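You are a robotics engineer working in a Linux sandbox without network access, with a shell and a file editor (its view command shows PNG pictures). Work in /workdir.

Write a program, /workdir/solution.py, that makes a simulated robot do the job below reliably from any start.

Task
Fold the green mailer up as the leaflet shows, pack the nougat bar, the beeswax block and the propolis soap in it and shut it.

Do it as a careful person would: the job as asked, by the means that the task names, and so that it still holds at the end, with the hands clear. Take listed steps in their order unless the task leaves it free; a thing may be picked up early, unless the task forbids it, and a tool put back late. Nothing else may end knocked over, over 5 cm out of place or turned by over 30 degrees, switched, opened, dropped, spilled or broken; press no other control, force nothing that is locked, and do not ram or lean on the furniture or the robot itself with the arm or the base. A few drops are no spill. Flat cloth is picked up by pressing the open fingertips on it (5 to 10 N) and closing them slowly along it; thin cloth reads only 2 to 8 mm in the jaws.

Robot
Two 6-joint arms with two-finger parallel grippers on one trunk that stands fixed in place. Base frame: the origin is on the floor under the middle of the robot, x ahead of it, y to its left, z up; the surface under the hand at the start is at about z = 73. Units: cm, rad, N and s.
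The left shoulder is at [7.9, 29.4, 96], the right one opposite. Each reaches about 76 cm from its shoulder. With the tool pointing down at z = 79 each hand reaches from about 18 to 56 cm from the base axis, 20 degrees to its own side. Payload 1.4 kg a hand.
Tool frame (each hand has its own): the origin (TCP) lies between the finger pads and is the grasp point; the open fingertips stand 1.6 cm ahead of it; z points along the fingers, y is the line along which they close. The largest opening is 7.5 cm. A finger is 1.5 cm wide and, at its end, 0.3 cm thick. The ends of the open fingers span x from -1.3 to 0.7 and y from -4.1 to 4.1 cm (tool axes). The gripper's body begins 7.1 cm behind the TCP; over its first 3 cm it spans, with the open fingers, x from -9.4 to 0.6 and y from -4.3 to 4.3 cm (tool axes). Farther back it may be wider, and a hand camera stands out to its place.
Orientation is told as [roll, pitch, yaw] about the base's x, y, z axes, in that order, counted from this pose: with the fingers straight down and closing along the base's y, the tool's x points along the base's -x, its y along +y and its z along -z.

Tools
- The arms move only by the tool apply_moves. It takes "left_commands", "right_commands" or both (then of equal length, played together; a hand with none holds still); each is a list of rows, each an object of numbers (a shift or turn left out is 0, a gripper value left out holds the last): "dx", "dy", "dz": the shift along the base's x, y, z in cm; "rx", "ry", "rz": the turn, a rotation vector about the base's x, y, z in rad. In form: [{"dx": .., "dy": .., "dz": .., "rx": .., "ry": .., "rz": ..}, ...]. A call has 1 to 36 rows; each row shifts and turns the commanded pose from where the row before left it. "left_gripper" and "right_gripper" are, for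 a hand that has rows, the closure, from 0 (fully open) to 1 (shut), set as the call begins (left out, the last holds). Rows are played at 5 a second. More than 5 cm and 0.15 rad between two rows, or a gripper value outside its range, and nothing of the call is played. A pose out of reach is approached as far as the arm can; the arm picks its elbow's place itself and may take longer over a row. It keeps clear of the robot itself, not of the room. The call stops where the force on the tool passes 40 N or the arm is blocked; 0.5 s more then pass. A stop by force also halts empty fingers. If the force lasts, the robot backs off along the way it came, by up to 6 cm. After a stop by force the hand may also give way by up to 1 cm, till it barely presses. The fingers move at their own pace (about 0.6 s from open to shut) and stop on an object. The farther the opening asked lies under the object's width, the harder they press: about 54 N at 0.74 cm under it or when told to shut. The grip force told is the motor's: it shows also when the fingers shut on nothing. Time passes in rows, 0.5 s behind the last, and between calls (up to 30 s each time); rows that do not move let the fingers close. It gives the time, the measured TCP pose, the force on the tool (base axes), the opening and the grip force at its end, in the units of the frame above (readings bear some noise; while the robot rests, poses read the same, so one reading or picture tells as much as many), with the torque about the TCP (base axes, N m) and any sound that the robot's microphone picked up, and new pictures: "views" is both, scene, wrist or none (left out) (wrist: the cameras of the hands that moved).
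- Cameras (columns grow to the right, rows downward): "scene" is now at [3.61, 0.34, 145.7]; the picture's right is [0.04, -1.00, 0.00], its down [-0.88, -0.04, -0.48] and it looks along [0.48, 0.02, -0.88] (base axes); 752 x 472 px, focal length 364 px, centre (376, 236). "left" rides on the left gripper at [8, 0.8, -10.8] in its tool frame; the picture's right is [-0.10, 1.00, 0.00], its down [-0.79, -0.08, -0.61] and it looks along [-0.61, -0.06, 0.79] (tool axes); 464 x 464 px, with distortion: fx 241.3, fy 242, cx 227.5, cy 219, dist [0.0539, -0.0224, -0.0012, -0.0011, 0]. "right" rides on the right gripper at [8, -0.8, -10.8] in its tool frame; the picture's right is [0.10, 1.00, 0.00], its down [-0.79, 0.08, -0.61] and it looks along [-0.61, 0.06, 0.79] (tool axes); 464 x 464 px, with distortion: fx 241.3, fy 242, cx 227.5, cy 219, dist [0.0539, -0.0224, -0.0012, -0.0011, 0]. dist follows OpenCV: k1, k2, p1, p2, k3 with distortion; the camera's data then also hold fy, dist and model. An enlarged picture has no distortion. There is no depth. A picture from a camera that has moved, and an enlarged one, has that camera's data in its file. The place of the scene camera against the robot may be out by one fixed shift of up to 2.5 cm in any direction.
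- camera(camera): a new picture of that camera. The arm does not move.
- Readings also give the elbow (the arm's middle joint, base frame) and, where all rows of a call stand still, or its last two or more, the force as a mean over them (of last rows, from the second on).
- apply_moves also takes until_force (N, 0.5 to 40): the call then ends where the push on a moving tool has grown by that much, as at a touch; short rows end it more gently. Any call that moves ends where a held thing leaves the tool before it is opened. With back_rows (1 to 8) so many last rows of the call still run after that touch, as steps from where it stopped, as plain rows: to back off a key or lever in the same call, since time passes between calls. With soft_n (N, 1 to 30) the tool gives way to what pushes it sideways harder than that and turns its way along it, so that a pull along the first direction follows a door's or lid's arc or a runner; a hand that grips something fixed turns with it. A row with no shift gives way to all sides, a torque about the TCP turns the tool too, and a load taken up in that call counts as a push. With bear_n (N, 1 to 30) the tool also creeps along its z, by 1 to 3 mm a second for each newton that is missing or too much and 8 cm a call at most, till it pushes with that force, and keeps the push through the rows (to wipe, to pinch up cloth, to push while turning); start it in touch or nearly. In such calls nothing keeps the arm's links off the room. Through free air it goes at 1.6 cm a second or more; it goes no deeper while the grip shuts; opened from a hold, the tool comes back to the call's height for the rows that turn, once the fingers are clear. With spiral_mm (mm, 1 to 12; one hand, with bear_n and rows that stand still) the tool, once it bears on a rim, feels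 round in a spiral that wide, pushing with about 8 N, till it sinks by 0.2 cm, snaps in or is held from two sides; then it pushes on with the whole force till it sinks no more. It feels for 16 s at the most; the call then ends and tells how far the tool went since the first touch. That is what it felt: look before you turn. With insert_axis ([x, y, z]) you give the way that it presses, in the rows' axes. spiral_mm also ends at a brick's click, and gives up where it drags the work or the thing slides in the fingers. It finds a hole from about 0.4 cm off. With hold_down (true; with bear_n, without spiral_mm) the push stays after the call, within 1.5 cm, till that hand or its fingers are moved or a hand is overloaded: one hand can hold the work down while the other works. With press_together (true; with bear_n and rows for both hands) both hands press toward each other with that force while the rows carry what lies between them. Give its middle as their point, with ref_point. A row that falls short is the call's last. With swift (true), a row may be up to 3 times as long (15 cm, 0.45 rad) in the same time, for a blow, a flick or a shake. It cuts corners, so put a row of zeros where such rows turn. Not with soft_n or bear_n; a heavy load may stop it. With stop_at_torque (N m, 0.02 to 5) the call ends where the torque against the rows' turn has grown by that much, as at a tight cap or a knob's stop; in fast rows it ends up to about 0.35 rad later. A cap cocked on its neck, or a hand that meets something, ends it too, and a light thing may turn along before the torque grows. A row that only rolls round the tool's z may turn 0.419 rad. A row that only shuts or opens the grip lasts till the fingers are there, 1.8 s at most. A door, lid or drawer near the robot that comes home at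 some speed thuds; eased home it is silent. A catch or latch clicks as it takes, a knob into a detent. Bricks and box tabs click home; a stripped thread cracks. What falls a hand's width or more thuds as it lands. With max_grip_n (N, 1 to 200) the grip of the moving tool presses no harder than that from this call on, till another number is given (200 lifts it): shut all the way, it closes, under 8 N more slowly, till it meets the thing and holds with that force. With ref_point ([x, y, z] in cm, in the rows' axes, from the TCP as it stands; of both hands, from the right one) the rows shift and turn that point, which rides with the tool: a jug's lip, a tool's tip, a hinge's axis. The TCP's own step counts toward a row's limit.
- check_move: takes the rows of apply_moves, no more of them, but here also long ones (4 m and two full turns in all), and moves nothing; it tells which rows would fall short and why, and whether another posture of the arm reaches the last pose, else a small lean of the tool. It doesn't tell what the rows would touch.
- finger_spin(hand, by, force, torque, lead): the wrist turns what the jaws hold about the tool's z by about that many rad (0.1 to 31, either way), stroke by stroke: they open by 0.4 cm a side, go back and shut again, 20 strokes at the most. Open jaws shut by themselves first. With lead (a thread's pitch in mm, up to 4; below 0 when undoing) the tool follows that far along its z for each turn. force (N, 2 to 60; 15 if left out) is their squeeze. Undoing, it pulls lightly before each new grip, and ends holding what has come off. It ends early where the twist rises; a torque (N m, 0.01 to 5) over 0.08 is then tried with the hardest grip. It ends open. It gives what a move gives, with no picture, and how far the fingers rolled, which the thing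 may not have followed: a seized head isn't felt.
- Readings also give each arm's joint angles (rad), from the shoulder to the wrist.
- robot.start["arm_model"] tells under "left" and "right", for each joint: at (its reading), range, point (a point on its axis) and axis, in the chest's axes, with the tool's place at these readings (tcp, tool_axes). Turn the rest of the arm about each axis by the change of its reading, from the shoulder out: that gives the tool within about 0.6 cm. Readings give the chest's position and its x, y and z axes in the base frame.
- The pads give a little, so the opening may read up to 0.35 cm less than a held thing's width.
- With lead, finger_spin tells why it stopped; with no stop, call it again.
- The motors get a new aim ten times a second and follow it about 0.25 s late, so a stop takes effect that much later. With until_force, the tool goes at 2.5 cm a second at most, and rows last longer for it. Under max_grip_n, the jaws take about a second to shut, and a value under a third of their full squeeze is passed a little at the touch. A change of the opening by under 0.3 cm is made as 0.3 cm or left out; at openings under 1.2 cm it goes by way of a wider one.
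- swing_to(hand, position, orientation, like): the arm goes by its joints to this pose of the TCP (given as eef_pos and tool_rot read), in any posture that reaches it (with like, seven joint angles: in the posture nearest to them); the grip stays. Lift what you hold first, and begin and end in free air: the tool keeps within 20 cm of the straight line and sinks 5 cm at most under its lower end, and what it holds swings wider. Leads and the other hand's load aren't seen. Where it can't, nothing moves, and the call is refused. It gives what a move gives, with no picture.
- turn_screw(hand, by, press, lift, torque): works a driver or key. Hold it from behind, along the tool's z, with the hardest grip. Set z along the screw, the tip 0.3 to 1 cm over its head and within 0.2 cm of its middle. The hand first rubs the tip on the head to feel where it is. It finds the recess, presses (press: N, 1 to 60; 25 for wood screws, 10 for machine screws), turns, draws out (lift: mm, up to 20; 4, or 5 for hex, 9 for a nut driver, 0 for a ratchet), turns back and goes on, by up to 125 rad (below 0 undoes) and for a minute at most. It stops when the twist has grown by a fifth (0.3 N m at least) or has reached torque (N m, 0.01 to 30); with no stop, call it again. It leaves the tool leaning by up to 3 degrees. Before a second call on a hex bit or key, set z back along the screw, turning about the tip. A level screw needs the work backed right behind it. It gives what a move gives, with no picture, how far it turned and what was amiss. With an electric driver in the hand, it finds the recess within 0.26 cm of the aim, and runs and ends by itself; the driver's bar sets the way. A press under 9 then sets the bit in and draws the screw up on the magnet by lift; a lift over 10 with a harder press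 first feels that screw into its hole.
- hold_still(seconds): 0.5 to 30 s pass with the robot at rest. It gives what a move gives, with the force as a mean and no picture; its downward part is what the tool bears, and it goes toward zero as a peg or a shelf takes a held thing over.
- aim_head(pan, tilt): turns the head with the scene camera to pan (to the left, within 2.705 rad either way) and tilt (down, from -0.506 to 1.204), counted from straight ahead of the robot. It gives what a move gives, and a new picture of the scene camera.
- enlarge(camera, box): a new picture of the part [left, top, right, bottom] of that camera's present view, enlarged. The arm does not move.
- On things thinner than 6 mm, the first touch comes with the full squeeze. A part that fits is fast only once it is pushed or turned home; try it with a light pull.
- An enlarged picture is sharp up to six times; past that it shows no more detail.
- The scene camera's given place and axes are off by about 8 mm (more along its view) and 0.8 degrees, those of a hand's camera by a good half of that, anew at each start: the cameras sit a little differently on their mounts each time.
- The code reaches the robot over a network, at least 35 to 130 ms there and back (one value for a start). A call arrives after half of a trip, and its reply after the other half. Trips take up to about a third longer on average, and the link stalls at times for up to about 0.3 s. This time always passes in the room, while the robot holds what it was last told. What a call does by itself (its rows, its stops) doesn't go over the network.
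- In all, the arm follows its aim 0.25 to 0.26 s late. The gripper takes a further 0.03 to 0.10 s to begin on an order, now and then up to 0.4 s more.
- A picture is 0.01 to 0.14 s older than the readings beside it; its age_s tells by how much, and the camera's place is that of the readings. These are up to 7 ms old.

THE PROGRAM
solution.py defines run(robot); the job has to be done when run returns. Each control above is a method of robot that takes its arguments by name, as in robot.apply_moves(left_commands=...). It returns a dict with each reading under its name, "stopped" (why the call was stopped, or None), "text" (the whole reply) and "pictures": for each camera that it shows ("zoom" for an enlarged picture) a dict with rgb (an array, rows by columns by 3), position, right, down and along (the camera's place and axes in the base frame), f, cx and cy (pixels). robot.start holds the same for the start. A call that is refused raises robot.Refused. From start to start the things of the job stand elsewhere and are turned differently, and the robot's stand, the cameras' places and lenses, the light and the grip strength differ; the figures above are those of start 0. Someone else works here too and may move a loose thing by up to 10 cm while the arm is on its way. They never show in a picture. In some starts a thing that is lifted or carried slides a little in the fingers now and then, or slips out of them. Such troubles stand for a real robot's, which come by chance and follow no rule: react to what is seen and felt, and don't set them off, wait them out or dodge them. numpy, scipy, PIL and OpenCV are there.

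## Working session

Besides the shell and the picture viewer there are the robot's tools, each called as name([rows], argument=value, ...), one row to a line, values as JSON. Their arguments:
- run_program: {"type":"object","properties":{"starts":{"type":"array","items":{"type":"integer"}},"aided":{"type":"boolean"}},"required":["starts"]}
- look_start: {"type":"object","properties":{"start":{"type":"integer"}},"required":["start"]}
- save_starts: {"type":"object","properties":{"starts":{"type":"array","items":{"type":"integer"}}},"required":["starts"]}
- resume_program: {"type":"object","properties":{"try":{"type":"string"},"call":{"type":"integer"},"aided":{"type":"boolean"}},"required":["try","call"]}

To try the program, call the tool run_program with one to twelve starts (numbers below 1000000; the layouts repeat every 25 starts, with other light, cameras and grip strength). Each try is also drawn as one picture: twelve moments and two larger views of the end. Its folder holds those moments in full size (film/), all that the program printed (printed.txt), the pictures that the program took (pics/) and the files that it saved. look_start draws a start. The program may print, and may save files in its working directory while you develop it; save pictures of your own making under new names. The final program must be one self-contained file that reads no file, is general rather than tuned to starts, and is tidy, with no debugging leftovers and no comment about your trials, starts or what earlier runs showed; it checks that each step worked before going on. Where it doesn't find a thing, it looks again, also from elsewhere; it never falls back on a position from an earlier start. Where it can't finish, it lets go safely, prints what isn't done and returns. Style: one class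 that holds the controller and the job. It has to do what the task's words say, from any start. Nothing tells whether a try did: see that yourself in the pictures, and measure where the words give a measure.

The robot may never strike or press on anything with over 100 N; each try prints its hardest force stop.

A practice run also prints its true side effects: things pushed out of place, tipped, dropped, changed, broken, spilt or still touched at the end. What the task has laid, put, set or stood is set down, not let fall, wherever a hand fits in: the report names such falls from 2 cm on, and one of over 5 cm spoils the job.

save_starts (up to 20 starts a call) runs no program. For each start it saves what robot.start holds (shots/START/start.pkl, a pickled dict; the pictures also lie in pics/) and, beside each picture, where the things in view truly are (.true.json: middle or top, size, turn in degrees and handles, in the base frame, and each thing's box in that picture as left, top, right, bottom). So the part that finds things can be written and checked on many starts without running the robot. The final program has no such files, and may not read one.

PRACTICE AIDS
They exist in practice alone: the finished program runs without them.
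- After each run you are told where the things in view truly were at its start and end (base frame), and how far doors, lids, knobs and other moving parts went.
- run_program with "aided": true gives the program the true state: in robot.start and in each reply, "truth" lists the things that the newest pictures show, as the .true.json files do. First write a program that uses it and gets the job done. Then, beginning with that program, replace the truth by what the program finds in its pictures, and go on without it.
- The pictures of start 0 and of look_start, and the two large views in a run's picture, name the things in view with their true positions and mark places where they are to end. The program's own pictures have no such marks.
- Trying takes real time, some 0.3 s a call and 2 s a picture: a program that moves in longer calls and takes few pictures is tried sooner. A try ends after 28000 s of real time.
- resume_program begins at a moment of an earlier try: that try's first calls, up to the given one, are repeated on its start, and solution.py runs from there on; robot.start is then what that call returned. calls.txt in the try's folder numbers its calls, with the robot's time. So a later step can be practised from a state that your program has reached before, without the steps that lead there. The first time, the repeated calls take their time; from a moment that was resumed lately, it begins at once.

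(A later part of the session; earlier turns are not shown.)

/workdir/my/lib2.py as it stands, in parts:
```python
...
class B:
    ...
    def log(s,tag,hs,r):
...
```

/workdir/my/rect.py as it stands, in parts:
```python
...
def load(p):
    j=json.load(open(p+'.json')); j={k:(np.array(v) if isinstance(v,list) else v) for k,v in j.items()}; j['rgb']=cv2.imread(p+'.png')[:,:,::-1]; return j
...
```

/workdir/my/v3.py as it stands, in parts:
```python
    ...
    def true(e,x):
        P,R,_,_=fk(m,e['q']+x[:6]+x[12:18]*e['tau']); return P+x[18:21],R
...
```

View /workdir/my/m.png

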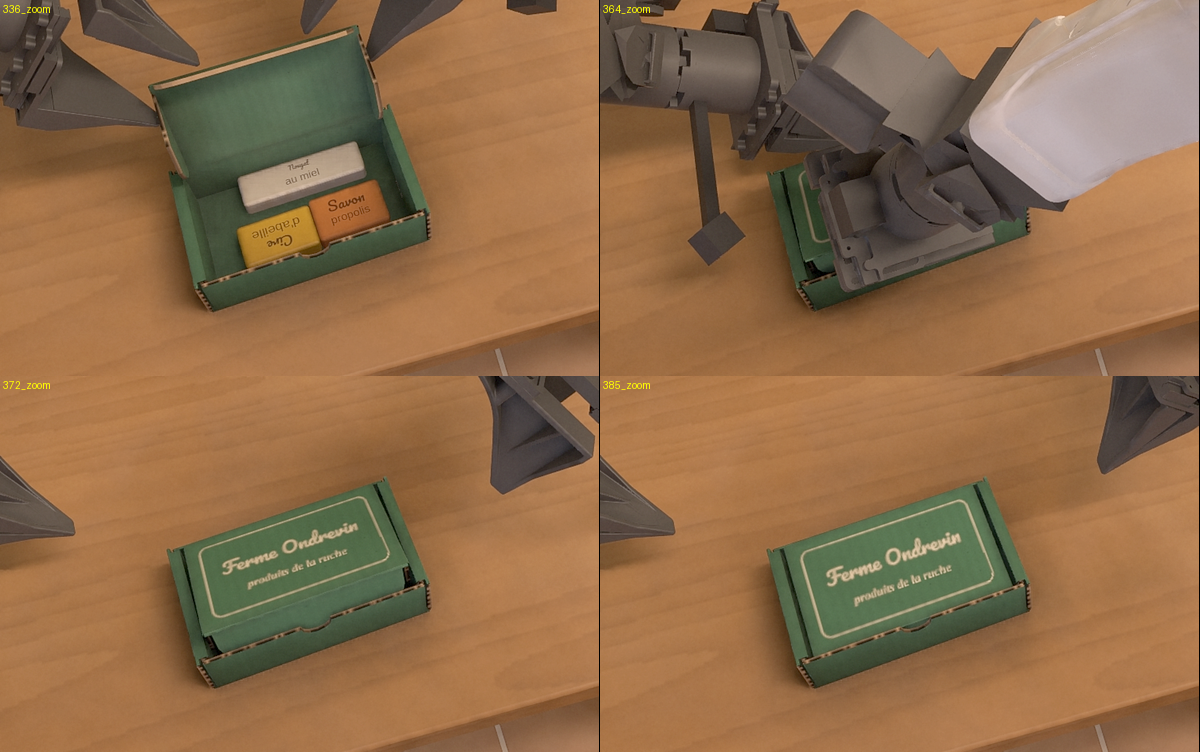

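```bash
cd /workdir; cat my/geo.py; echo ---; cat my/v2.py; echo ---; cat my/v3.py; echo ---; cat my/v4.py; echo ---; cat my/mont.py; for r in 035 038 039 040 042; do echo "--- $r"; sed -n '/^def run/,$p' runs/${r}_start15/solution.py; done
```

```text
import numpy as np, cv2
from scipy.spatial.transform import Rotation as Rot
def ex(v): return Rot.from_rotvec(v).as_matrix()
def mirror(p): return p+[(-x,y) for x,y in p[::-1]]
# flat outline, right half, from the notch round to the middle of the flap
HALF=[(0,-8.35),(.55,-8.5),(.95,-8.9),(1.1,-9.45),(8,-9.45),(8,-9.3),(9.8,-9.2),(12.3,-7.7),(12.3,-5.25),(11.95,-4.9),(8.3,-4.9),(8.3,-4.7),(13.12,-4.8),(13.12,-4.4),(13.82,-4.4),(18.45,-4.1),
(18.45,4.1),(13.82,4.4),(13.12,4.4),(13.12,4.8),(8.3,4.7),(8.3,4.9),(11.95,4.9),(12.3,5.25),(12.3,7.7),(9.8,9.2),(8,9.3),(8,9.45),(7.3,9.45),(7.3,9.65),(7.8,9.72),(8.4,10.05),(9.2,10.7),(10.2,11.95),(11.16,13.65),(11.16,16.6),(7.3,17.95),(7.3,18.42),(6.8,18.42),(6.8,20.4),(6.55,21.4),(6,22.1),(5.3,22.5),(4.5,22.65),(0,22.65)]
OUT=np.array(HALF+[(-x,y) for x,y in HALF[-2:0:-1]])
def project(c,X,dp=np.zeros(6)):
    A=ex(dp[3:])@np.array([c['right'],c['down'],c['along']]).T
    q=(X-c['position']-dp[:3])@A; xy=q[:,:2]/q[:,2:]
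    if 'dist' in c:
        k=c['dist']; r2=(xy**2).sum(1,keepdims=True); x,y=xy[:,:1],xy[:,1:]
        xy=xy*(1+k[0]*r2+k[1]*r2**2)+np.c_[2*k[2]*x*y+k[3]*(r2+2*x*x),k[2]*(r2+2*y*y)+2*k[3]*x*y]
    return xy*[c['f'],c.get('fy',c['f'])]+[c['cx'],c['cy']],q[:,2]
---
import pickle,sys,numpy as np,cv2
sys.path.insert(0,'my'); from geo import *
from scipy.ndimage import map_coordinates as mc
from scipy.optimize import least_squares
np.set_printoptions(precision=2,suppress=True,linewidth=200)
def green(rgb):
    a=cv2.GaussianBlur(rgb.astype(np.float32),(0,0),0.8); return (a[...,1]-a[...,0])/(a.sum(2)+30)
def samples(poly,step=0.35):
    P=[];N=[]
    for a,b in zip(poly,np.roll(poly,-1,0)):
        L=np.linalg.norm(b-a); n=max(1,int(L/step)); t=(b-a)/L
        if L<0.5: continue
        for k in range(n): P.append(a+(b-a)*(k+.5)/n); N.append([t[1],-t[0]])
    return np.array(P),np.array(N)
P2,N2=samples(OUT)
def match(g,c,X,Tn,Nn,dp,R):
    p,z=project(c,X,dp); t=project(c,X+0.1*Tn,dp)[0]-p; n=np.c_[t[:,1],-t[:,0]]; n/=np.linalg.norm(n,axis=1,keepdims=True)+1e-9
    n*=np.sign(((project(c,X+0.1*Nn,dp)[0]-p)*n).sum(1))[:,None]
    d=X-c['position']; d/=np.linalg.norm(d,axis=1,keepdims=True)
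    ok=(d@c['along']>0.55)&(p>4).all(1)&(p<np.array(g.shape[::-1])-5).all(1)
    s=np.arange(-R-4,R+4.1,0.5); q=p[:,None]+s[None,:,None]*n[:,None]
    v=mc(g,[q[...,1]-.5,q[...,0]-.5],order=1,cval=0)
    ins,out=v[:,:-16],v[:,16:]; sc=np.clip(v[:,6:-10],0,1)-np.clip(v[:,10:-6],0,1)
    sc=np.where((ins>0.07)&(out<-0.05),sc*(1-0.4*np.abs(s[8:-8])/R),0); k=sc.argmax(1); ok&=sc.max(1)>0.03
    return ok,p+s[8:-8][k][:,None]*n,n
def fit(c,M,o):
    g=green(c['rgb']); X=np.c_[P2,0*P2[:,0]]@M.T+o; Nn=np.c_[N2,0*P2[:,0]]@M.T; Tn=np.cross([0,0,1],Nn); dp=np.zeros(6)
    for R in (24,14,8,4,3):
        ok,q,n=match(g,c,X,Tn,Nn,dp,R)
        f=lambda x:np.r_[((project(c,X[ok],x)[0]-q[ok])*n[ok]).sum(1),x/[2,2,2,.1,.1,.1]]
        r=least_squares(f,dp,loss='soft_l1',f_scale=R/6); dp=r.x
    return dp,ok,r.fun[:-6],(X[ok],q[ok],n[ok])
if __name__=='__main__':
  d=pickle.load(open(sys.argv[1],'rb'))
  tr={t['name']:t for t in d['truth']}; m=tr['green mailer']; M=ex([0,0,np.radians(m['yaw'])]); o=np.r_[m['centre'][:2],73.2]
  res=[[] for _ in P2]
  for e in d['out']:
    c=e['pic']; dp,ok,r,mt=fit(c,M,o); e['dp']=dp; e['mt']=mt
    R=Rot.from_euler('xyz',e['tool_rot']).as_matrix()@np.diag([-1.,1,-1]); tip=e['eef_pos']+R@[0,0,1.6]
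    dt=dp[:3]+ex(dp[3:])@(tip-c['position'])+c['position']-tip
    print(e['h'][0],str(e['p']).replace(' ','').ljust(22),ok.sum(),'%.2f'%np.std(r),'tip',dt,'rot tool',np.round(np.degrees(R.T@dp[3:]),1),'base',np.round(np.degrees(dp[3:]),1))
  c=d['zoom']; print(fit(c,M,o)[0])
  pickle.dump(d,open(sys.argv[1].replace('cal.pkl','cal2.pkl'),'wb'))
---
import pickle,sys,numpy as np,cv2
sys.path.insert(0,'my'); from v2 import *
J6=[0,1,3,4,5,6]
def fk(m,q):
    R=np.eye(3); t=np.zeros(3); pts=[];ax=[]
    for k,j in enumerate(J6):
        p=R@m['point'][j]+t; a=R@m['axis'][j]; a/=np.linalg.norm(a); pts.append(p); ax.append(a)
        Q=ex(a*(q[k]-m['at'][j])); R=Q@R; t=Q@(t-p)+p
    return R@m['tcp']+t+[0,0,96],R@np.array(m['tool_axes']).T,np.array(pts)+[0,0,96],np.array(ax)
for fn in sys.argv[1:]:
 d=pickle.load(open(fn,'rb'))
 for h in ('right','left'):
    E=[e for e in d['out'] if e['h']==h]; m=d['am'][h]
    for e in E:
        e['q']=np.array(e['joint angles'])[J6]; P,R,pts,ax=fk(m,e['q']); e['P'],e['R']=P,R; e['tip']=P+R@[0,0,1.6]
        e['tau']=np.cross(ax,P+R@[-3,0,-12]-pts)[:,2]*-1/30
    def true(e,x):
        P,R,_,_=fk(m,e['q']+x[:6]+x[12:18]*e['tau']); return P+x[18:21],R
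    def DP(e,x):
        P,R=true(e,x); c=e['pic']['position']; Q=R@e['R'].T
        return np.r_[P+Q@(c-e['P'])+R@x[6:9]-c,Rot.from_matrix(ex(R@x[9:12])@Q).as_rotvec()]
    b=[.07]*6+[.4]*3+[.008]*3
    for name,pri in (('offs',b+[1e-5]*6+[1e-3]*3),('sag ',b+[.03]*6+[1e-3]*3),('base',b+[1e-5]*6+[.7]*3),('both',b+[.03]*6+[.7]*3)):
        f=lambda x:np.r_[np.concatenate([((project(e['pic'],e['mt'][0],DP(e,x))[0]-e['mt'][1])*e['mt'][2]).sum(1) for e in E])/10,x/pri]
        r=least_squares(f,np.zeros(21),x_scale=pri); x=r.x; err=[];tp=[]
        for e in E:
            c=e['pic']['position']; t=lambda dp:dp[:3]+ex(dp[3:])@(e['tip']-c)
            err.append(t(e['dp'])-t(DP(e,x))); P,R=true(e,x); tp.append(P+R@[0,0,1.6]-e['tip'])
        px=project(e['pic'],np.array([e['tip']+e['R']@[.6,0,0]]),np.r_[e['R']@x[6:9],e['R']@x[9:12]])[0][0]
        print(h[0],name,'%.2f'%(10*np.std(r.fun[:-21])),'dq',np.degrees(x[:6]).round(2).tolist(),'mt',x[6:9],'sag',np.degrees(x[13:17]).round(1),x[18:],'res',np.std(err,0),'tip',np.mean(tp,0),px.round(1))
---
import pickle,sys,numpy as np,cv2
sys.path.insert(0,'my'); from v2 import *
d=pickle.load(open(sys.argv[1],'rb'))
tr={t['name']:t for t in d['truth']}; m=tr['green mailer']; M=ex([0,0,np.radians(m['yaw'])]); o=np.r_[m['centre'][:2],73.2]
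X=np.c_[P2,0*P2[:,0]]@M.T+o; Nn=np.c_[N2,0*P2[:,0]]@M.T; Tn=np.cross([0,0,1],Nn)
def coarse(g,c):
    gb=cv2.GaussianBlur(np.where(g>0.06,1.,np.where(g<-0.05,-1.,0)),(0,0),3); best=(-1e9,None)
    d=X-c['position']; vis=d@c['along']>0.55*np.linalg.norm(d,axis=1)
    for roll in (-.07,-.035,0,.035,.07):
        dp=np.r_[0,0,0,roll*c['along']]; p=project(c,X[vis],dp)[0]; n=project(c,(X+.1*Nn)[vis],dp)[0]-p; n/=np.linalg.norm(n,axis=1,keepdims=True)
        S=np.mgrid[-60:61:3,-60:61:3].reshape(2,-1).T; f=lambda q:mc(gb,[q[...,1],q[...,0]],order=0)
        sc=(np.maximum(f(p-5*n+S[:,None]),0)*np.maximum(-f(p+5*n+S[:,None]),0)).sum(1); k=sc.argmax()
        if sc[k]>best[0]: best=(sc[k],dp+np.r_[0,0,0,(S[k,1]*c['right']-S[k,0]*c['down'])/c['f']*.85])
    return best[1]
for e in d['out']:
    c=e['pic']; g=green(c['rgb']); dp=coarse(g,c)
    for R in (20,14,8,4,3):
        ok,q,n=match(g,c,X,Tn,Nn,dp,R)
        r=least_squares(lambda x:np.r_[((project(c,X[ok],x)[0]-q[ok])*n[ok]).sum(1),x/[2,2,2,.1,.1,.1]],dp,loss='soft_l1',f_scale=R/6); dp=r.x
    e['dp']=dp; e['mt']=(X[ok],q[ok],n[ok]); print(e['h'][0],ok.sum(),'%.2f'%np.std(r.fun[:-6]),np.round(np.degrees(dp[3:]),1),end=';')
print(); pickle.dump(d,open(sys.argv[1].replace('cal.pkl','cal2.pkl'),'wb'))
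---
import sys,glob,numpy as np
from PIL import Image, ImageDraw
# usage: mont.py cols width gamma files...
cols,w,g=int(sys.argv[1]),int(sys.argv[2]),float(sys.argv[3]); fs=sys.argv[4:]
ims=[Image.open(f).convert('RGB') for f in fs]
h=int(w*min(i.height/i.width for i in ims))
M=Image.new('RGB',(cols*w,h*((len(ims)+cols-1)//cols)))
for k,(f,i) in enumerate(zip(fs,ims)):
    s=min(w/i.width,h/i.height); i=i.resize((int(i.width*s),int(i.height*s)),Image.LANCZOS)
    i=Image.fromarray((255*(np.asarray(i)/255.)**g).astype(np.uint8))
    ImageDraw.Draw(i).text((3,3),f.split('/')[-1][:-4],fill=(255,255,0))
    M.paste(i,((k%cols)*w,(k//cols)*h))
M.save('/workdir/my/m.png')
--- 035
def run(robot):
    b=B(robot); out=[]; b.yaw=-90*D; b.M=Rz(b.yaw); b.o[:2]=39,0
    b.go(left=b.T(-1,30,-6,22,0,-10),right=b.T(1,30,-6,22,0,-10))
    for sg in (1,-1):
        h=HAND[sg]
        for p in [(8,0,10,0,-10,-90),(10,-3,4,8,0,-90),(10,0,4,55,0,-90),(0,2,3,30,0,-90),(4,4,5,0,-20,-90),(4,-4,5,0,-8,0),(8,0,4,40,0,0),(10,0,8,10,0,-130)]:
            P,R=b.T(sg,*p); b.go(**{h:[(b.cmd[h][0]+[0,0,2],b.cmd[h][1]),(P+[0,0,2],R),(P,R)]},v=4,w=0.14,**{h+'_gripper':1}); b.nshort=0
            r=b.cam(h); out.append(dict(h=h,p=p,pic=r['pictures'][h],truth=r['truth'],**{k:b.r[h+'_'+k] for k in('eef_pos','tool_rot','joint angles','contact_force','width')}))
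        b.go(**{h:b.T(sg,30,-6,22,0,-10)})
    b.cam('scene'); r=b.zoom(0,6,0,22)
    pickle.dump(dict(out=out,zoom=r['pictures']['zoom'],truth=r['truth'],am=robot.start['arm_model']),open('cal.pkl','wb'))
--- 038
def run(robot):
    b=B(robot); b.frame(-90)
    A=1; y=-1.5; v=-2.8
    b.hold(-A,7,v,20,0,F=(-3,0,-18)); b.frame()
    catch(b,A,9.45,v,(8,0,-90,y))
    P=lambda a,r=11.8:(-4.65+r*cs(a),v,r*sn(a),8,0,-90,y)
    for a in (12,30,42,52): b.mv(A,[P(a)],v=1.2); b.st(a,A,y)
    b.mv(A,[P(35),P(24),P(20,16)],v=1.5); b.st('rel',A,y); b.zoom(3,0,0,12)
    if b.A('back wall')<8: return
    b.mv(A,[(11,v,2,55),(7.3,v,1.0,55)],right_gripper=1); b.st('under',A)
    b.unhold(-A,3); b.hold(-A,0,v,25,0,F=(-5,0,-24),z=3.5); b.zoom(3,0,0,12)
    for a in (45,70,90,110,128,142,150):
        b.mv(A,[wallp(a,3.8,v,np.interp(a,[45,110],[55,40]),50)],v=1); b.st(a,A)
    b.zoom(0,0,0,10)
    b.mv(A,[wallp(a,r,v,40) for a,r in ((130,3.8),(100,3.8),(70,4),(50,6),(50,9))],v=1.5); b.st('rel',A); b.zoom(0,0,0,14)
--- 039
def run(robot):
    b=B(robot); b.frame(-90)
    A=1; y=-1.5; v=-2.8
    b.held['left']=(0,v,0.1,25,0,-90,0); b.mv(-A,[(*b.held['left'],(-5,0,-20))])
    for a in (45,70,90,110,128,142,152):
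        b.mv(A,[wallp(a,3.6,v,np.interp(a,[45,110],[55,40]),12)],v=1); b.st(a,A)
    b.zoom(0,0,0,10)
    b.mv(A,[wallp(a,r,v,40) for a,r in ((130,3.6),(100,3.6),(70,4),(55,6),(60,9))],v=1.5); b.st('rel',A); b.zoom(0,0,0,14)
    b.unhold(-A,4); b.mv(-A,[(12,v,9,35),(24,v,7,55)]); b.frame()
    b.mv(A,[(2,v,7,25)]); b.hold(A,0,v,25,0,F=(-4,0,-18)); b.frame()
    b.mv(-A,[(25,v,2,60),(22,v,1,60)]); b.zoom(-10,0,0,14)
    for u in (17,12,9,7.3): b.mv(-A,[(u,v,1,60)],v=2); b.st(u,-A)
    b.zoom(-6,0,0,14)
    for a in (45,70,90,110,128,142,152):
        b.mv(-A,[wallp(a,3.6,v,np.interp(a,[45,110],[60,40]),12)],v=1); b.st(a,-A)
    b.zoom(0,0,0,10)
    b.mv(-A,[wallp(a,r,v,40) for a,r in ((130,3.6),(100,3.6),(70,4),(45,6),(35,9))],v=1.5); b.st('rel',-A); b.zoom(0,0,0,14)
--- 040
def run(robot):
    b=B(robot); b.frame(-90)
    A=1; v=-2.8
    b.mv(A,[(2,v,7,25)]); b.hold(A,0,v,25,0,F=(-3,0,-14)); b.frame()
    b.mv(-A,[(24,v,2.6,60),(17.5,v,2.4,60)]); b.st('in',-A)
    for a,r in ((35,12.5),(55,12),(60,8),(68,4.2),(90,3.7),(110,3.7),(128,3.7),(142,3.7),(152,3.7)):
        b.mv(-A,[wallp(a,r,v,np.interp(a,[70,110],[60,48]),22)],v=1.5); b.st((a,r),-A)
        if a in (55,68): b.zoom(-6,0,0,14)
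    b.zoom(0,0,0,10)
    b.mv(-A,[wallp(a,r,v,50) for a,r in ((130,3.7),(100,3.7),(70,4),(45,5),(25,9))],v=1.5); b.st('rel',-A); b.zoom(0,0,0,14)
    b.unhold(A,8); b.mv(-A,[(20,v,6,40),(22,v,16,15)]); b.mv(A,[(14,v,14,15)]); b.cam('scene'); b.st('end',A)
--- 042
def run(robot):
    b=B(robot); b.frame(-90)
    A=1
    b.mv(-A,[(30,-4,16,15)]); b.mv(A,[(10,-2,11,18)])
    carry(b,A,(5.25,-1,1.8,18,0,-90),(39,0,-145)); b.cam('scene'); b.frame()
    b.mv(A,[(12,2,11,18,0,-20)]); b.mv(A,[(10,2,11,18,0,90)])
    carry(b,A,(5.25,3,1.8,18,0,90),(39,0,-180)); b.cam('scene'); b.frame(0); b.zoom(0,0,0,16)
    b.mv(A,[(20,-6,12,20,0,0)]); b.mv(-A,[(14,-4,16,20,-20),(2,-1.5,9,20,-20)]); b.hold(-A,2,-1.5,20,-20,F=(-3,3,-12)); b.frame()
    for e,nm in ((-1,'right front ear'),(1,'right back ear')):
        b.mv(A,[(16,e*7,8,50,0,0),(14,e*7,2,50,0,0),earp(e,-15,3.1)],right_gripper=1); b.zoom(8,0,2,10)
        for f in (30,60,90,115,135,150):
            b.mv(A,[earp(e,f,3.1)],v=1.3); b.st(f,A)
        b.zoom(8,0,2,10)
        b.mv(A,[earp(e,f,s) for f,s in ((120,3.1),(85,3.3),(55,4))]+[(14,e*2,5,50,0,0)],v=1.5); b.st('rel',A)
    b.mv(A,[(20,0,10,20,0,-70)]); b.zoom(6,0,2,12); b.unhold(-A,9); b.st('end',A)
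```

```bash
cd /workdir; python - <<'E'
import cv2,numpy as np,pickle
ims=[]
for s in range(25):
    st=pickle.load(open(f'shots/{s}/start.pkl','rb')); c=st['pictures']['scene']
    X,Y=np.meshgrid(np.arange(85,5,-.25),np.arange(50,-50,-.25),indexing='ij')
    P=np.stack([X,Y,np.full_like(X,73.)],-1)-np.array(c['position']); z=P@c['along']
    mx=(c['cx']+c['f']*(P@c['right'])/z).astype('f4'); my=(c['cy']+c['f']*(P@c['down'])/z).astype('f4')
    im=cv2.remap(np.ascontiguousarray(c['rgb'][...,::-1]),mx,my,1)
    cv2.circle(im,(200,int((85-39)*4)),80,(255,255,255),1)
    cv2.putText(im,str(s),(4,22),0,.8,(0,255,255),2); ims.append(im)
cv2.imwrite('my/m.png',np.vstack([np.hstack(ims[i:i+5]) for i in range(0,25,5)]))
E
```

```text
(no output)
```

View /workdir/my/m.png

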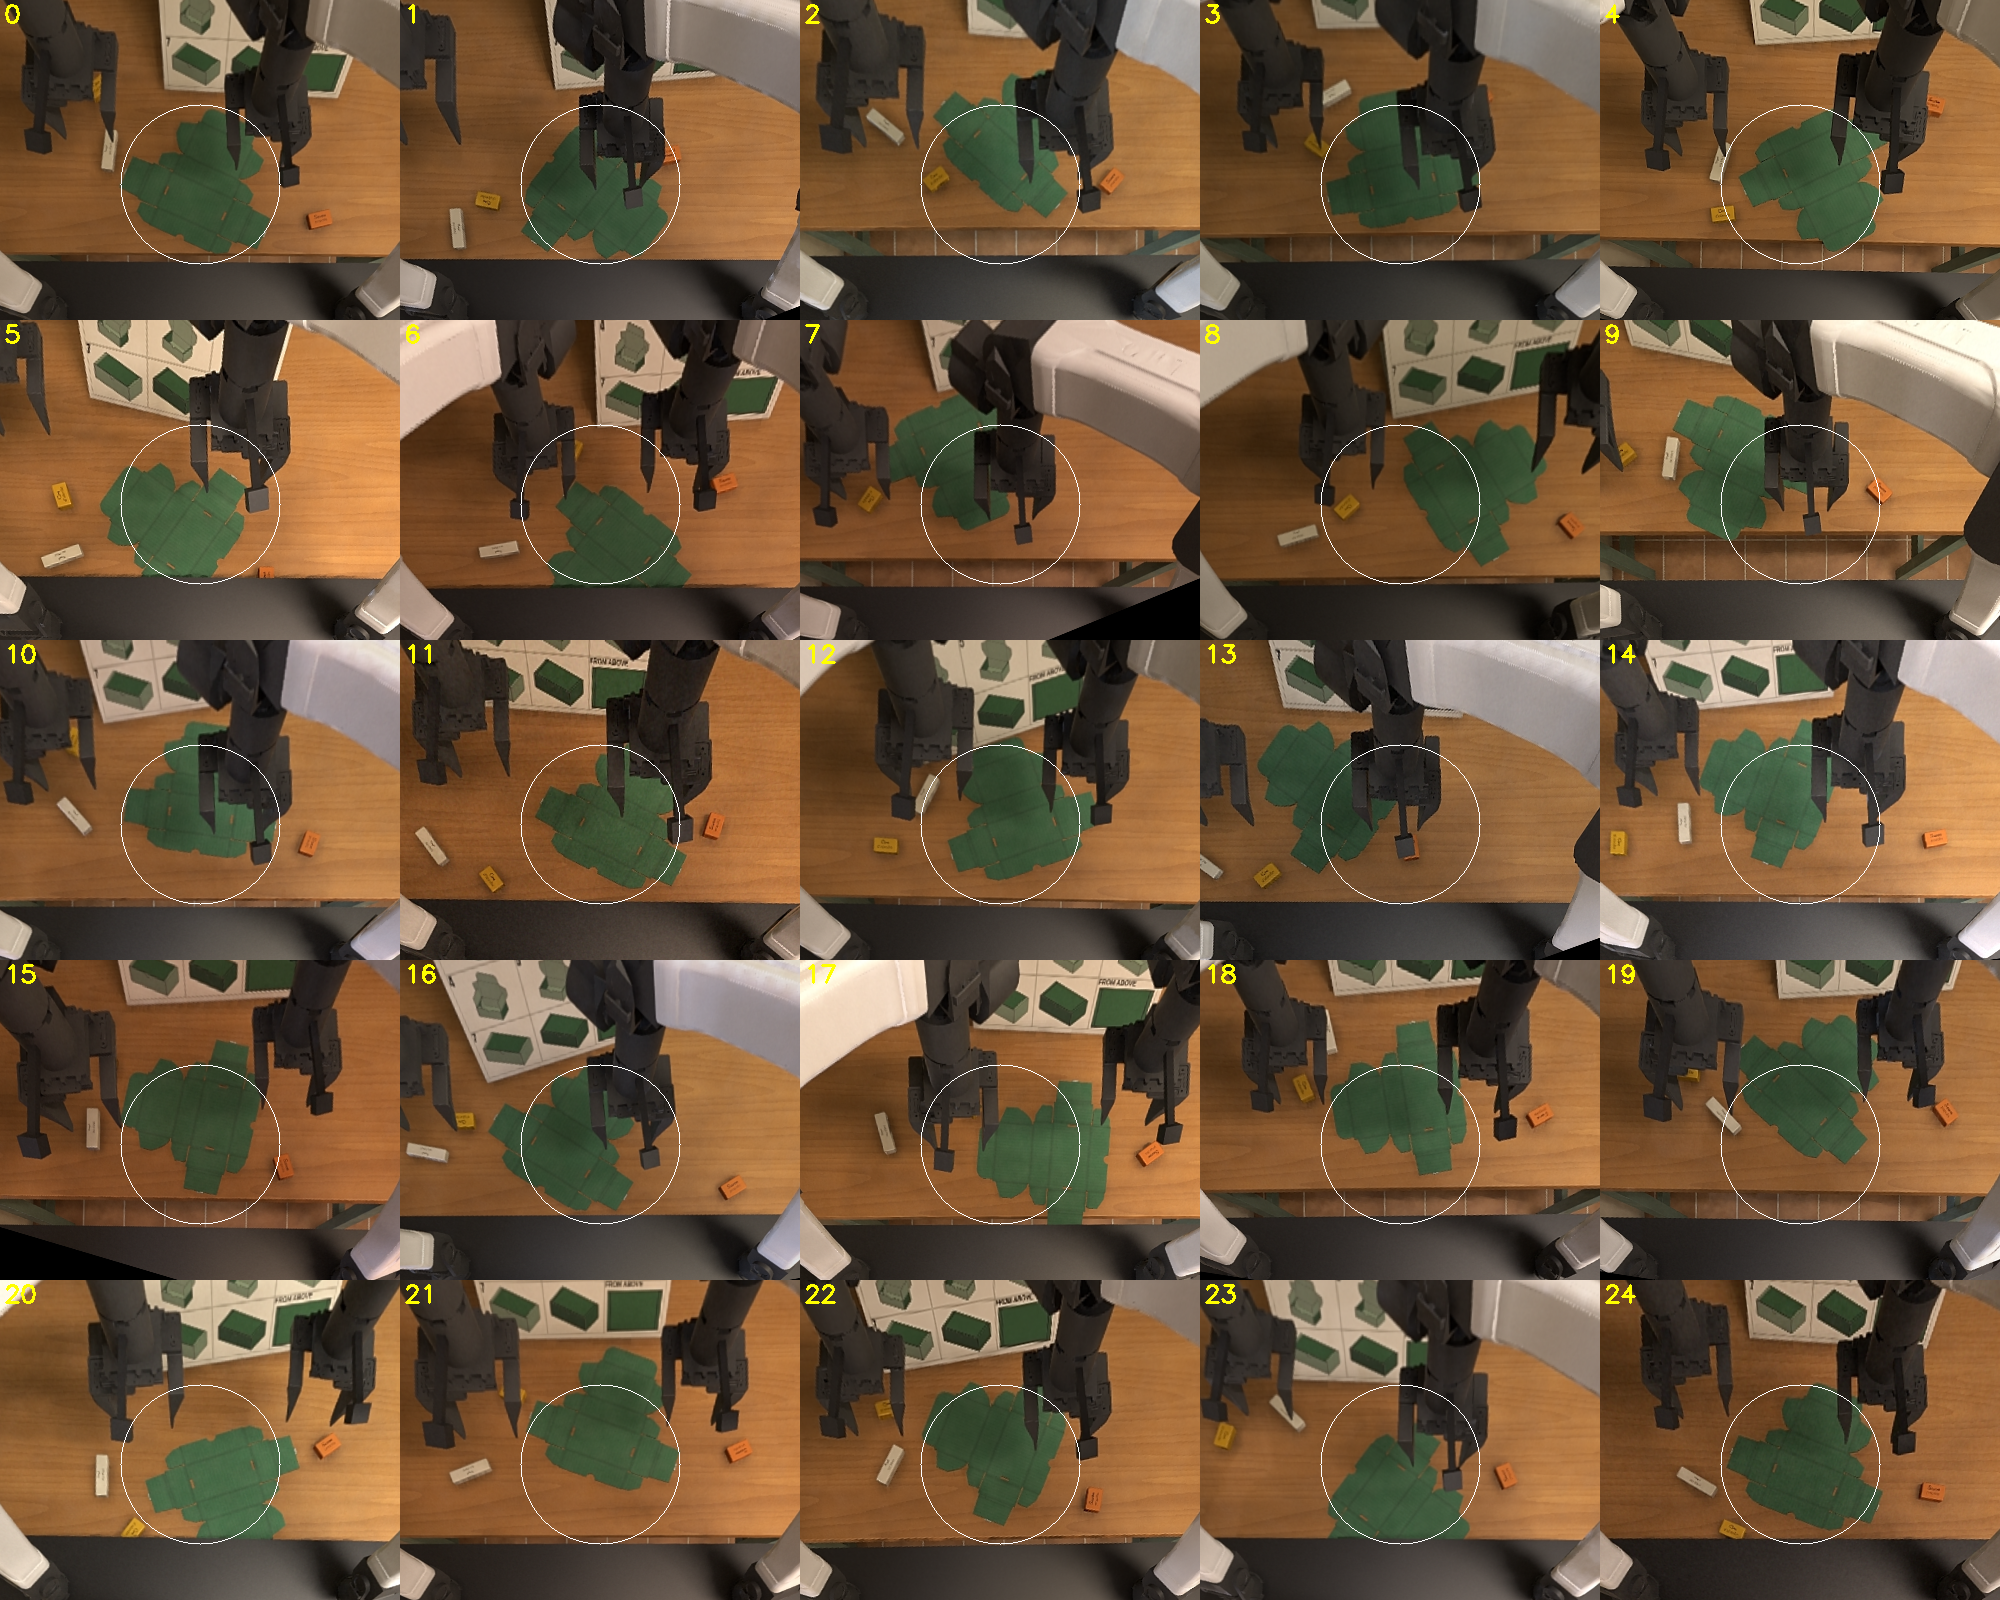

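```bash
cd /workdir; python - <<'E'
import json,glob,numpy as np,pickle
for s in range(25):
    T={}
    for f in glob.glob(f'shots/{s}/pics/*.true.json'):
        d=json.load(open(f)); d=d if isinstance(d,list) else d.get('things',d)
        for t in d: T[t['name']]=t
    st=pickle.load(open(f'shots/{s}/start.pkl','rb'))
    f=lambda n:'%5.0f%4.0f%5.0f'%(*T[n]['centre'][:2],T[n]['yaw']) if n in T else '       -      '
    print('%2d'%s,'|'.join(f(n) for n in ('green mailer','nougat bar','beeswax block','propolis soap')),[n for n in T if not n.startswith('green') and n not in ('nougat bar','beeswax block','propolis soap')],np.round(st['left_eef_pos']).astype(int),np.round(st['right_eef_pos']).astype(int),np.round(st['head pan, tilt'],2), st['pictures']['scene']['f'])
print(T['nougat bar']); print({k:v for k,v in st['pictures']['left'].items() if k!='rgb'}); print(list(st))
print({n:T[n]['size'] for n in ('nougat bar','beeswax block','propolis soap')})
E
```

```text
 0    33   1 -114|   45  22   -7|   60  25  -47|   29 -29  -76 [] [35 19 97] [ 32 -10  94] [0.04 1.07] 364.3
 1    38   5  143|   27  34 -174|   33  27   79|   44 -16  101 [] [ 30  26 102] [27 -1 94] [0.37 1.13] 331.3
 2    43  -0 -132|   50  27 -130|   37  15  -52|   37 -27  -41 [] [ 29  16 102] [26 -9 99] [0.09 1.07] 347.7
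 3    38  -1  -79|   59  16  119|   47  20 -128|   58 -19  123 [] [35 17 94] [26 -7 98] [-0.01  1.02] 296.0
 4    46  -3  117|   44  20  -15|   32  19  -82|   59 -31 -105 [] [35 18 94] [ 31 -11  99] [-0.1   1.05] 366.8
 5    29   2  -35|   24  32  110|   38  32   17|   19 -16    0 [] [39 30 94] [ 27  -5 100] [0.23 1.21] 326.9
 6    30  -5   51|   28  26  100|   52   8  -28|   44 -29  -72 [] [32 11 94] [ 31 -11  97] [0.13 1.01] 289.0
 7    56  12  114|   50  41   12|   40  32  146|   44  -9 -162 [] [31 24 94] [27 -1 94] [0.39 1.02] 341.2
 8    41 -13 -149|   31  25  -74|   38  13  133|   33 -41   41 [] [32  9 94] [ 31 -24 100] [-0.15  1.11] 317.8
 9    51  12   64|   48  30   -8|   49  42  -50|   40 -20 -135 [] [34 35 94] [27 -1 94] [0.08 1.04] 365.4
10    41  -1  -98|   41  29 -138|   59  29  -22|   34 -28  160 [] [34 21 98] [27 -7 98] [0.13 1.03] 312.9
11    35  -2 -116|   32  41 -143|   24  26 -142|   37 -26  -17 [] [34 20 97] [ 26  -7 101] [0.11 1.18] 318.8
12    37  -4  -70|   45  20  -27|   33  29  -93|   51 -26  -44 [] [31 12 99] [ 32 -10  94] [0.14 1.09] 370.4
13    43  10  -35|   28  44   53|   25  29  -50|   32  -4 -171 [] [28 28 94] [27  0 94] [0.35 1.09] 329.9
14    46   3  -20|   38  30    2|   33  46  178|   35 -32  -78 [] [34 24 94] [ 27  -6 100] [0.14 1.08] 376.8
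15    46  -4  -12|   42  25    0|   56  22  171|   33 -20 -162 [] [ 29  16 100] [ 36 -16  94] [-0.29  1.02] 372.6
16    34  10 -122|   34  42   79|   42  34   91|   26 -31  -58 [] [28 28 98] [27 -4 94] [0.17 1.1 ] 379.7
17    36 -17   -4|   41  28   15|   48   8   46|   36 -36  126 [] [27  6 98] [ 33 -22  94] [0.02 1.12] 372.5
18    48  -5    9|   64  18 -167|   50  24 -156|   43 -34  118 [] [35 17 94] [ 31 -12  99] [-0.15  0.99] 313.6
19    48  -1 -132|   43  17 -136|   53  26  -96|   45 -36 -143 [] [31 13 99] [ 36 -16  94] [-0.15  1.04] 356.8
20    35  -4  108|   33  24   -1|   20  17  143|   42 -30  -54 [] [32 10 98] [ 35 -18  94] [0.07 1.2 ] 317.2
21    44  -2 -109|   36  30  112|   55  20   68|   41 -34  115 [] [ 30  15 101] [ 36 -16  94] [0.03 1.04] 347.2
22    42  -6  -23|   38  25  -28|   52  25  -74|   29 -24  -10 [] [35 19 94] [ 32 -10  94] [0.21 1.1 ] 280.8
23    30   4  144|   49  27 -134|   44  42  162|   34 -26   24 [] [36 23 94] [27 -6 97] [0.02 1.05] 305.6
24    33  -2 -111|   32  24 -120|   21  15 -113|   30 -32  -99 [] [36 16 94] [ 31 -11  94] [0.11 1.14] 290.7
{'name': 'nougat bar', 'centre': [32.3, 23.6, 73.8], 'size': [9.5, 2.7, 1.7], 'yaw': -120.0, 'tilt': 0, 'foot_top_z': [73.0, 74.7], 'box': [253, 34, 339, 106]}
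{'position': array([ 27.87,  17.24, 104.99]), 'right': array([ 0.1021,  0.9948, -0.0028]), 'down': array([ 0.7883, -0.0792,  0.6103]), 'along': array([ 0.6069, -0.0645, -0.7922]), 'f': 241.3, 'cx': 227.5, 'cy': 219.0, 'fy': 242.0, 'dist': array([ 0.0539, -0.0224, -0.0012, -0.0011,  0.    ]), 'model': 'radial', 'age_s': 0.039}
['stopped', 'text', 't', 'left_eef_pos', 'left_tool_rot', 'left_contact_force', 'left_wrist_torque', 'left_width', 'left_grasp_force', 'left_joint angles', 'left_elbow', 'right_eef_pos', 'right_tool_rot', 'right_contact_force', 'right_wrist_torque', 'right_width', 'right_grasp_force', 'right_joint angles', 'right_elbow', 'chest position', 'chest axes', 'head pan, tilt', 'pictures', 'arm_model']
{'nougat bar': [9.5, 2.7, 1.7], 'beeswax block': [5.6, 3.4, 1.7], 'propolis soap': [5.4, 3.6, 1.8]}
```

View /workdir/shots/16/pics/000_scene.png

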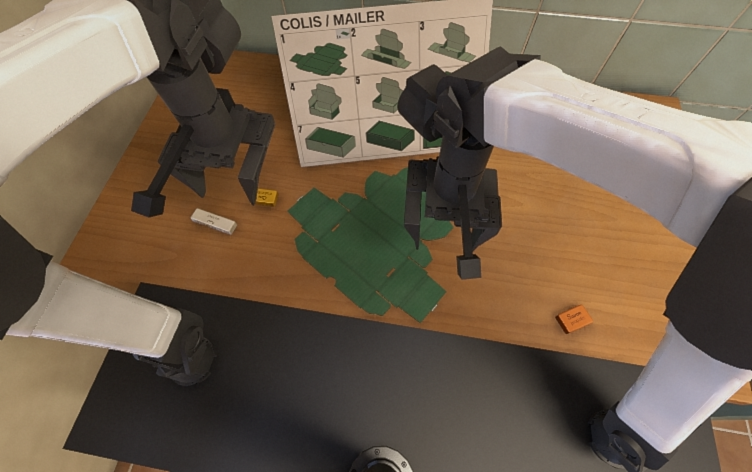

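```bash
cd /workdir; grep -ah "short" runs/0[4-7]*/log.txt | cut -c1-330 | sed 's/.*w[0-9]\.[0-9] *//' | cut -c1-200 | sort | uniq | head -8; python - <<'E'
import json,glob,numpy as np,pickle,cv2,sys
sys.path.insert(0,'my'); from geo import *
def ch(a): a=a.astype(float)+6; return np.stack([np.log(a[...,1]/a[...,0]),np.log(a[...,2]/a[...,1]),np.log(a.mean(-1))],-1)
rows={}
for s in range(25):
    st=pickle.load(open(f'shots/{s}/start.pkl','rb'))
    for cam in ('scene','left','right'):
        c=st['pictures'][cam]; C=ch(cv2.GaussianBlur(c['rgb'],(0,0),.8))
        w=(C[...,0]<-.22)&(C[...,1]<-.25); W=np.median(C[w],0); g=C[...,0]>.22
        rows.setdefault(cam+' wood',[]).append(W); rows.setdefault(cam+' wood sd',[]).append(C[w].std(0))
        if g.sum()>1500: rows.setdefault(cam+' card-w',[]).append(np.median(C[g],0)-W)
        if cam!='scene': continue
        k=(np.abs(C[...,0])<.2)&(np.abs(C[...,1])<.25)&(C[...,2]<4.3); rows.setdefault('dark-w',[]).append(np.median(C[k],0)-W)
        d=json.load(open(glob.glob(f'shots/{s}/pics/*scene.true.json')[0])); d=d if isinstance(d,list) else d['things']
        for t in d:
            if t['name'][0]!='g':
                l,tp,r,b=map(int,t['box']); P=C[max(tp-4,0):b+4,max(l-4,0):r+4].reshape(-1,3)-W
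                m={'n':(P[:,1]>.25)&(P[:,2]>.1),'b':(P[:,1]<-.4)&(P[:,0]>0.03),'p':(P[:,0]<-.15)}[t['name'][0]]
                if m.sum()>60: rows.setdefault(t['name'],[]).append(np.median(P[m],0))
for k,v in rows.items(): v=np.array(v); print(k.ljust(15),len(v),v.mean(0).round(2),v.min(0).round(2),v.max(0).round(2))
E
```

```text
<left hand ou=row 1 (row 1: joint 4 at its end (1 is at the shoulder); short by 2.2 cm and 0.105 rad)> | M[-3.5,9.3,3.9] 113 t52 B=65 F=72 L=-18 T=1
<left hand ou=row 1 (row 1: the arm would meet the other arm; short by 0.4 cm and 0.105 rad)> | M[0.0,0.1,0.2] 1 t0 B=90 F=89 Lbe=89 Lfe=89 Li=92 Lw=107 Lo=89 Lt=88 L=-8 Rw=69
<left hand ou=row 13 (row 13: joint 6 at its end (1 is at the shoulder); short by 0.9 cm and 0.122 rad)> | M[0.0,0.0,3.9] 0 t52 B=65 F=72 L=-18 T=1?
<left hand ou=row 17 (row 17: the arm would meet the other arm; short by 0.3 cm and 0.087 rad)> | M[0.0,0.1,0.2] 1 t0 B=90 F=89 Lbe=89 Lfe=89 Li=92 Lw=107 Lo=89 Lt=88 L=-8 Rw=69
<left hand ou=row 3 (row 3: the arm would meet the other arm; short by 1.6 cm and 0.0 rad)> | M[-0.2,-0.2,0.1] -1 t0 B=91? F=81 Lbe=89 Lfe=89 Li=105 Lw=-2? Lo=90 Lt=74 Rbe=89 Rfe=89 Ri=105 Ro=90 Rt=73
<left hand ou=row 7 (row 7: joint 4 at its end (1 is at the shoulder); short by 1.7 cm and 0.105 rad)> | M[6.5,4.1,3.3] 30 t41 B=64 F=72 L=-19 T=1
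<right hand o=row 1 (row 1: the arm would meet the other arm; short by 0.8 cm and 0.017 rad)> | M[0.0,0.0,0.2] 0 t0 B=91? F=87 Lbe=90 Lfe=90 Lo=1 Rfe=90 Ri=107 Rw=-2 Ro=90 Rt=69
<right hand o=row 1 (row 1: the arm would meet the other arm; short by 1.0 cm and 0.017 rad)> | M[0.0,0.1,0.2] 0 t0 B=91? F=87 Lbe=90 Lfe=90 Lo=1 Rfe=90 Ri=107 Rw=-2 Ro=90 Rt=69Traceback (most recent call last):
  File "<stdin>", line 17, in <module>
KeyError: 'box'
```

```bash
cd /workdir; cat > /tmp/cs.py <<'E'
import json,glob,numpy as np,pickle,cv2,sys
def ch(a): a=a.astype(float)+6; return np.stack([np.log(a[...,1]/a[...,0]),np.log(a[...,2]/a[...,1]),np.log(a.mean(-1))],-1)
rows={}
for s in range(25):
    st=pickle.load(open(f'shots/{s}/start.pkl','rb'))
    for cam in ('scene','left','right'):
        c=st['pictures'][cam]; C=ch(cv2.GaussianBlur(c['rgb'],(0,0),.8))
        w=(C[...,0]<-.22)&(C[...,1]<-.25); W=np.median(C[w],0); g=C[...,0]>.22
        rows.setdefault(cam+' wood',[]).append(W); rows.setdefault(cam+' wood sd',[]).append(C[w].std(0))
        if g.sum()>1500: rows.setdefault(cam+' card-w',[]).append(np.median(C[g],0)-W)
        if cam!='scene': continue
        k=(np.abs(C[...,0])<.2)&(np.abs(C[...,1])<.25)&(C[...,2]<4.3); rows.setdefault('dark-w',[]).append(np.median(C[k],0)-W)
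        d=json.load(open(glob.glob(f'shots/{s}/pics/*scene.true.json')[0])); d=d if isinstance(d,list) else d['things']
        for t in d:
            if t['name'][0]!='g' and 'box' in t:
                l,tp,r,b=map(int,t['box']); P=C[max(tp-4,0):b+4,max(l-4,0):r+4].reshape(-1,3)-W
                m={'n':(P[:,1]>.25)&(P[:,2]>.1),'b':(P[:,1]<-.4)&(P[:,0]>0.03),'p':(P[:,0]<-.15)}[t['name'][0]]
                if m.sum()>60: rows.setdefault(t['name'],[]).append(np.median(P[m],0))
for k,v in rows.items(): v=np.array(v); print(k.ljust(15),len(v),v.mean(0).round(2),v.min(0).round(2),v.max(0).round(2))
E
python /tmp/cs.py; cat runs/079_start15/pics/385_zoom.json | tr -d ' \n' | cut -c1-400; python -c "
from PIL import Image; print(Image.open('runs/079_start15/pics/385_zoom.png').size)"; ls runs/079_start15; for r in 058 063; do sed -n '/^def run/,$p' runs/${r}_start15/solution.py; done
```

```text
scene wood      25 [-0.39 -0.55  4.59] [-0.47 -0.59  4.39] [-0.34 -0.49  4.87]
scene wood sd   25 [0.05 0.11 0.28] [0.03 0.09 0.2 ] [0.11 0.15 0.45]
scene card-w    25 [ 0.69  0.16 -0.35] [ 0.67  0.09 -0.46] [ 0.71  0.19 -0.22]
dark-w          25 [ 0.28  0.44 -0.71] [ 0.24  0.38 -0.94] [ 0.31  0.5  -0.54]
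nougat bar      24 [0.26 0.33 0.43] [0.24 0.26 0.22] [0.27 0.38 0.53]
propolis soap   22 [-0.2  -0.21  0.17] [-0.23 -0.29 -0.01] [-0.18 -0.18  0.27]
left wood       25 [-0.41 -0.58  4.61] [-0.5  -0.62  4.42] [-0.35 -0.53  4.78]
left wood sd    25 [0.04 0.11 0.26] [0.03 0.08 0.18] [0.08 0.16 0.38]
left card-w     25 [ 0.71  0.2  -0.25] [ 0.69  0.16 -0.34] [ 0.72  0.23 -0.13]
right wood      25 [-0.39 -0.56  4.69] [-0.42 -0.63  4.5 ] [-0.35 -0.49  4.88]
right wood sd   25 [0.05 0.11 0.29] [0.03 0.07 0.19] [0.05 0.14 0.41]
right card-w    25 [ 0.69  0.18 -0.39] [ 0.67  0.11 -0.52] [ 0.71  0.22 -0.14]
beeswax block   12 [ 0.04 -0.64  0.08] [ 0.04 -0.73 -0.09] [ 0.06 -0.57  0.17]
{"position":[3.74,-2.48,146.11],"right":[-0.2849,-0.9585,0.0],"down":[-0.8169,0.2428,-0.5231],"along":[0.5014,-0.1491,-0.8523],"f":1265.2,"cx":576.3,"cy":112.1,"age_s":0.023}
(752, 472)
calls.txt
film
film.png
log.txt
pics
printed.txt
solution.py
def run(robot):
    b=B(robot); b.frame(0)
    b.mv(1,[(12,-5,11,32,-15,0)]); takewall(b,1,72); b.frame()
    raise_(b,-1); b.grip(1,3); b.mv(1,[fw(75,9),(16,-2,10,25,0,-60)]); b.cam('scene'); b.frame()
    b.mv(-1,[(12,-6,12,32,-15,-20)]); takewall(b,-1,72); b.frame()
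    raise_(b,1); b.cam('scene'); b.frame()
    twoear(b,1); b.zoom(0,0,2,12); b.frame()
    roll2(b,-1); b.zoom(0,0,2,12)
    b.grip(1,3); b.mv(1,[(8.3,-1.5,8,0,-23,-90),(14,-1,11,25,-10,-90)]); b.zoom(0,0,2,12); b.frame(); b.st('free',1)
    roll2(b,1)
    p=[(8,-2.5,8,0,-22,-90),(14,-1,11,25,-10,-90)]
    b.grip(1,2.2,max_grip_n=200); b.grip(-1,2.2,max_grip_n=200); b.go(left=[b.T(-1,*q) for q in p],right=[b.T(1,*q) for q in p]); b.cam('scene'); b.st('free',1); b.zoom(0,0,2,12)
def run(robot):
    b=B(robot); b.frame(0)
    twoear(b,1); b.zoom(0,0,2,12); b.frame()
    if not min(b.tr['back wall']['now'],b.tr['front wall']['now'])>84: return
    roll2(b,1); b.zoom(0,0,2,12)
    leave2(b,-1); b.zoom(0,0,2,12); b.frame(); b.st('free',-1)
    roll2(b,-1)
    leave(b,1,4); leave(b,-1,4); b.cam('scene'); b.st('free',1); b.zoom(0,0,2,12); gaps(b)
```

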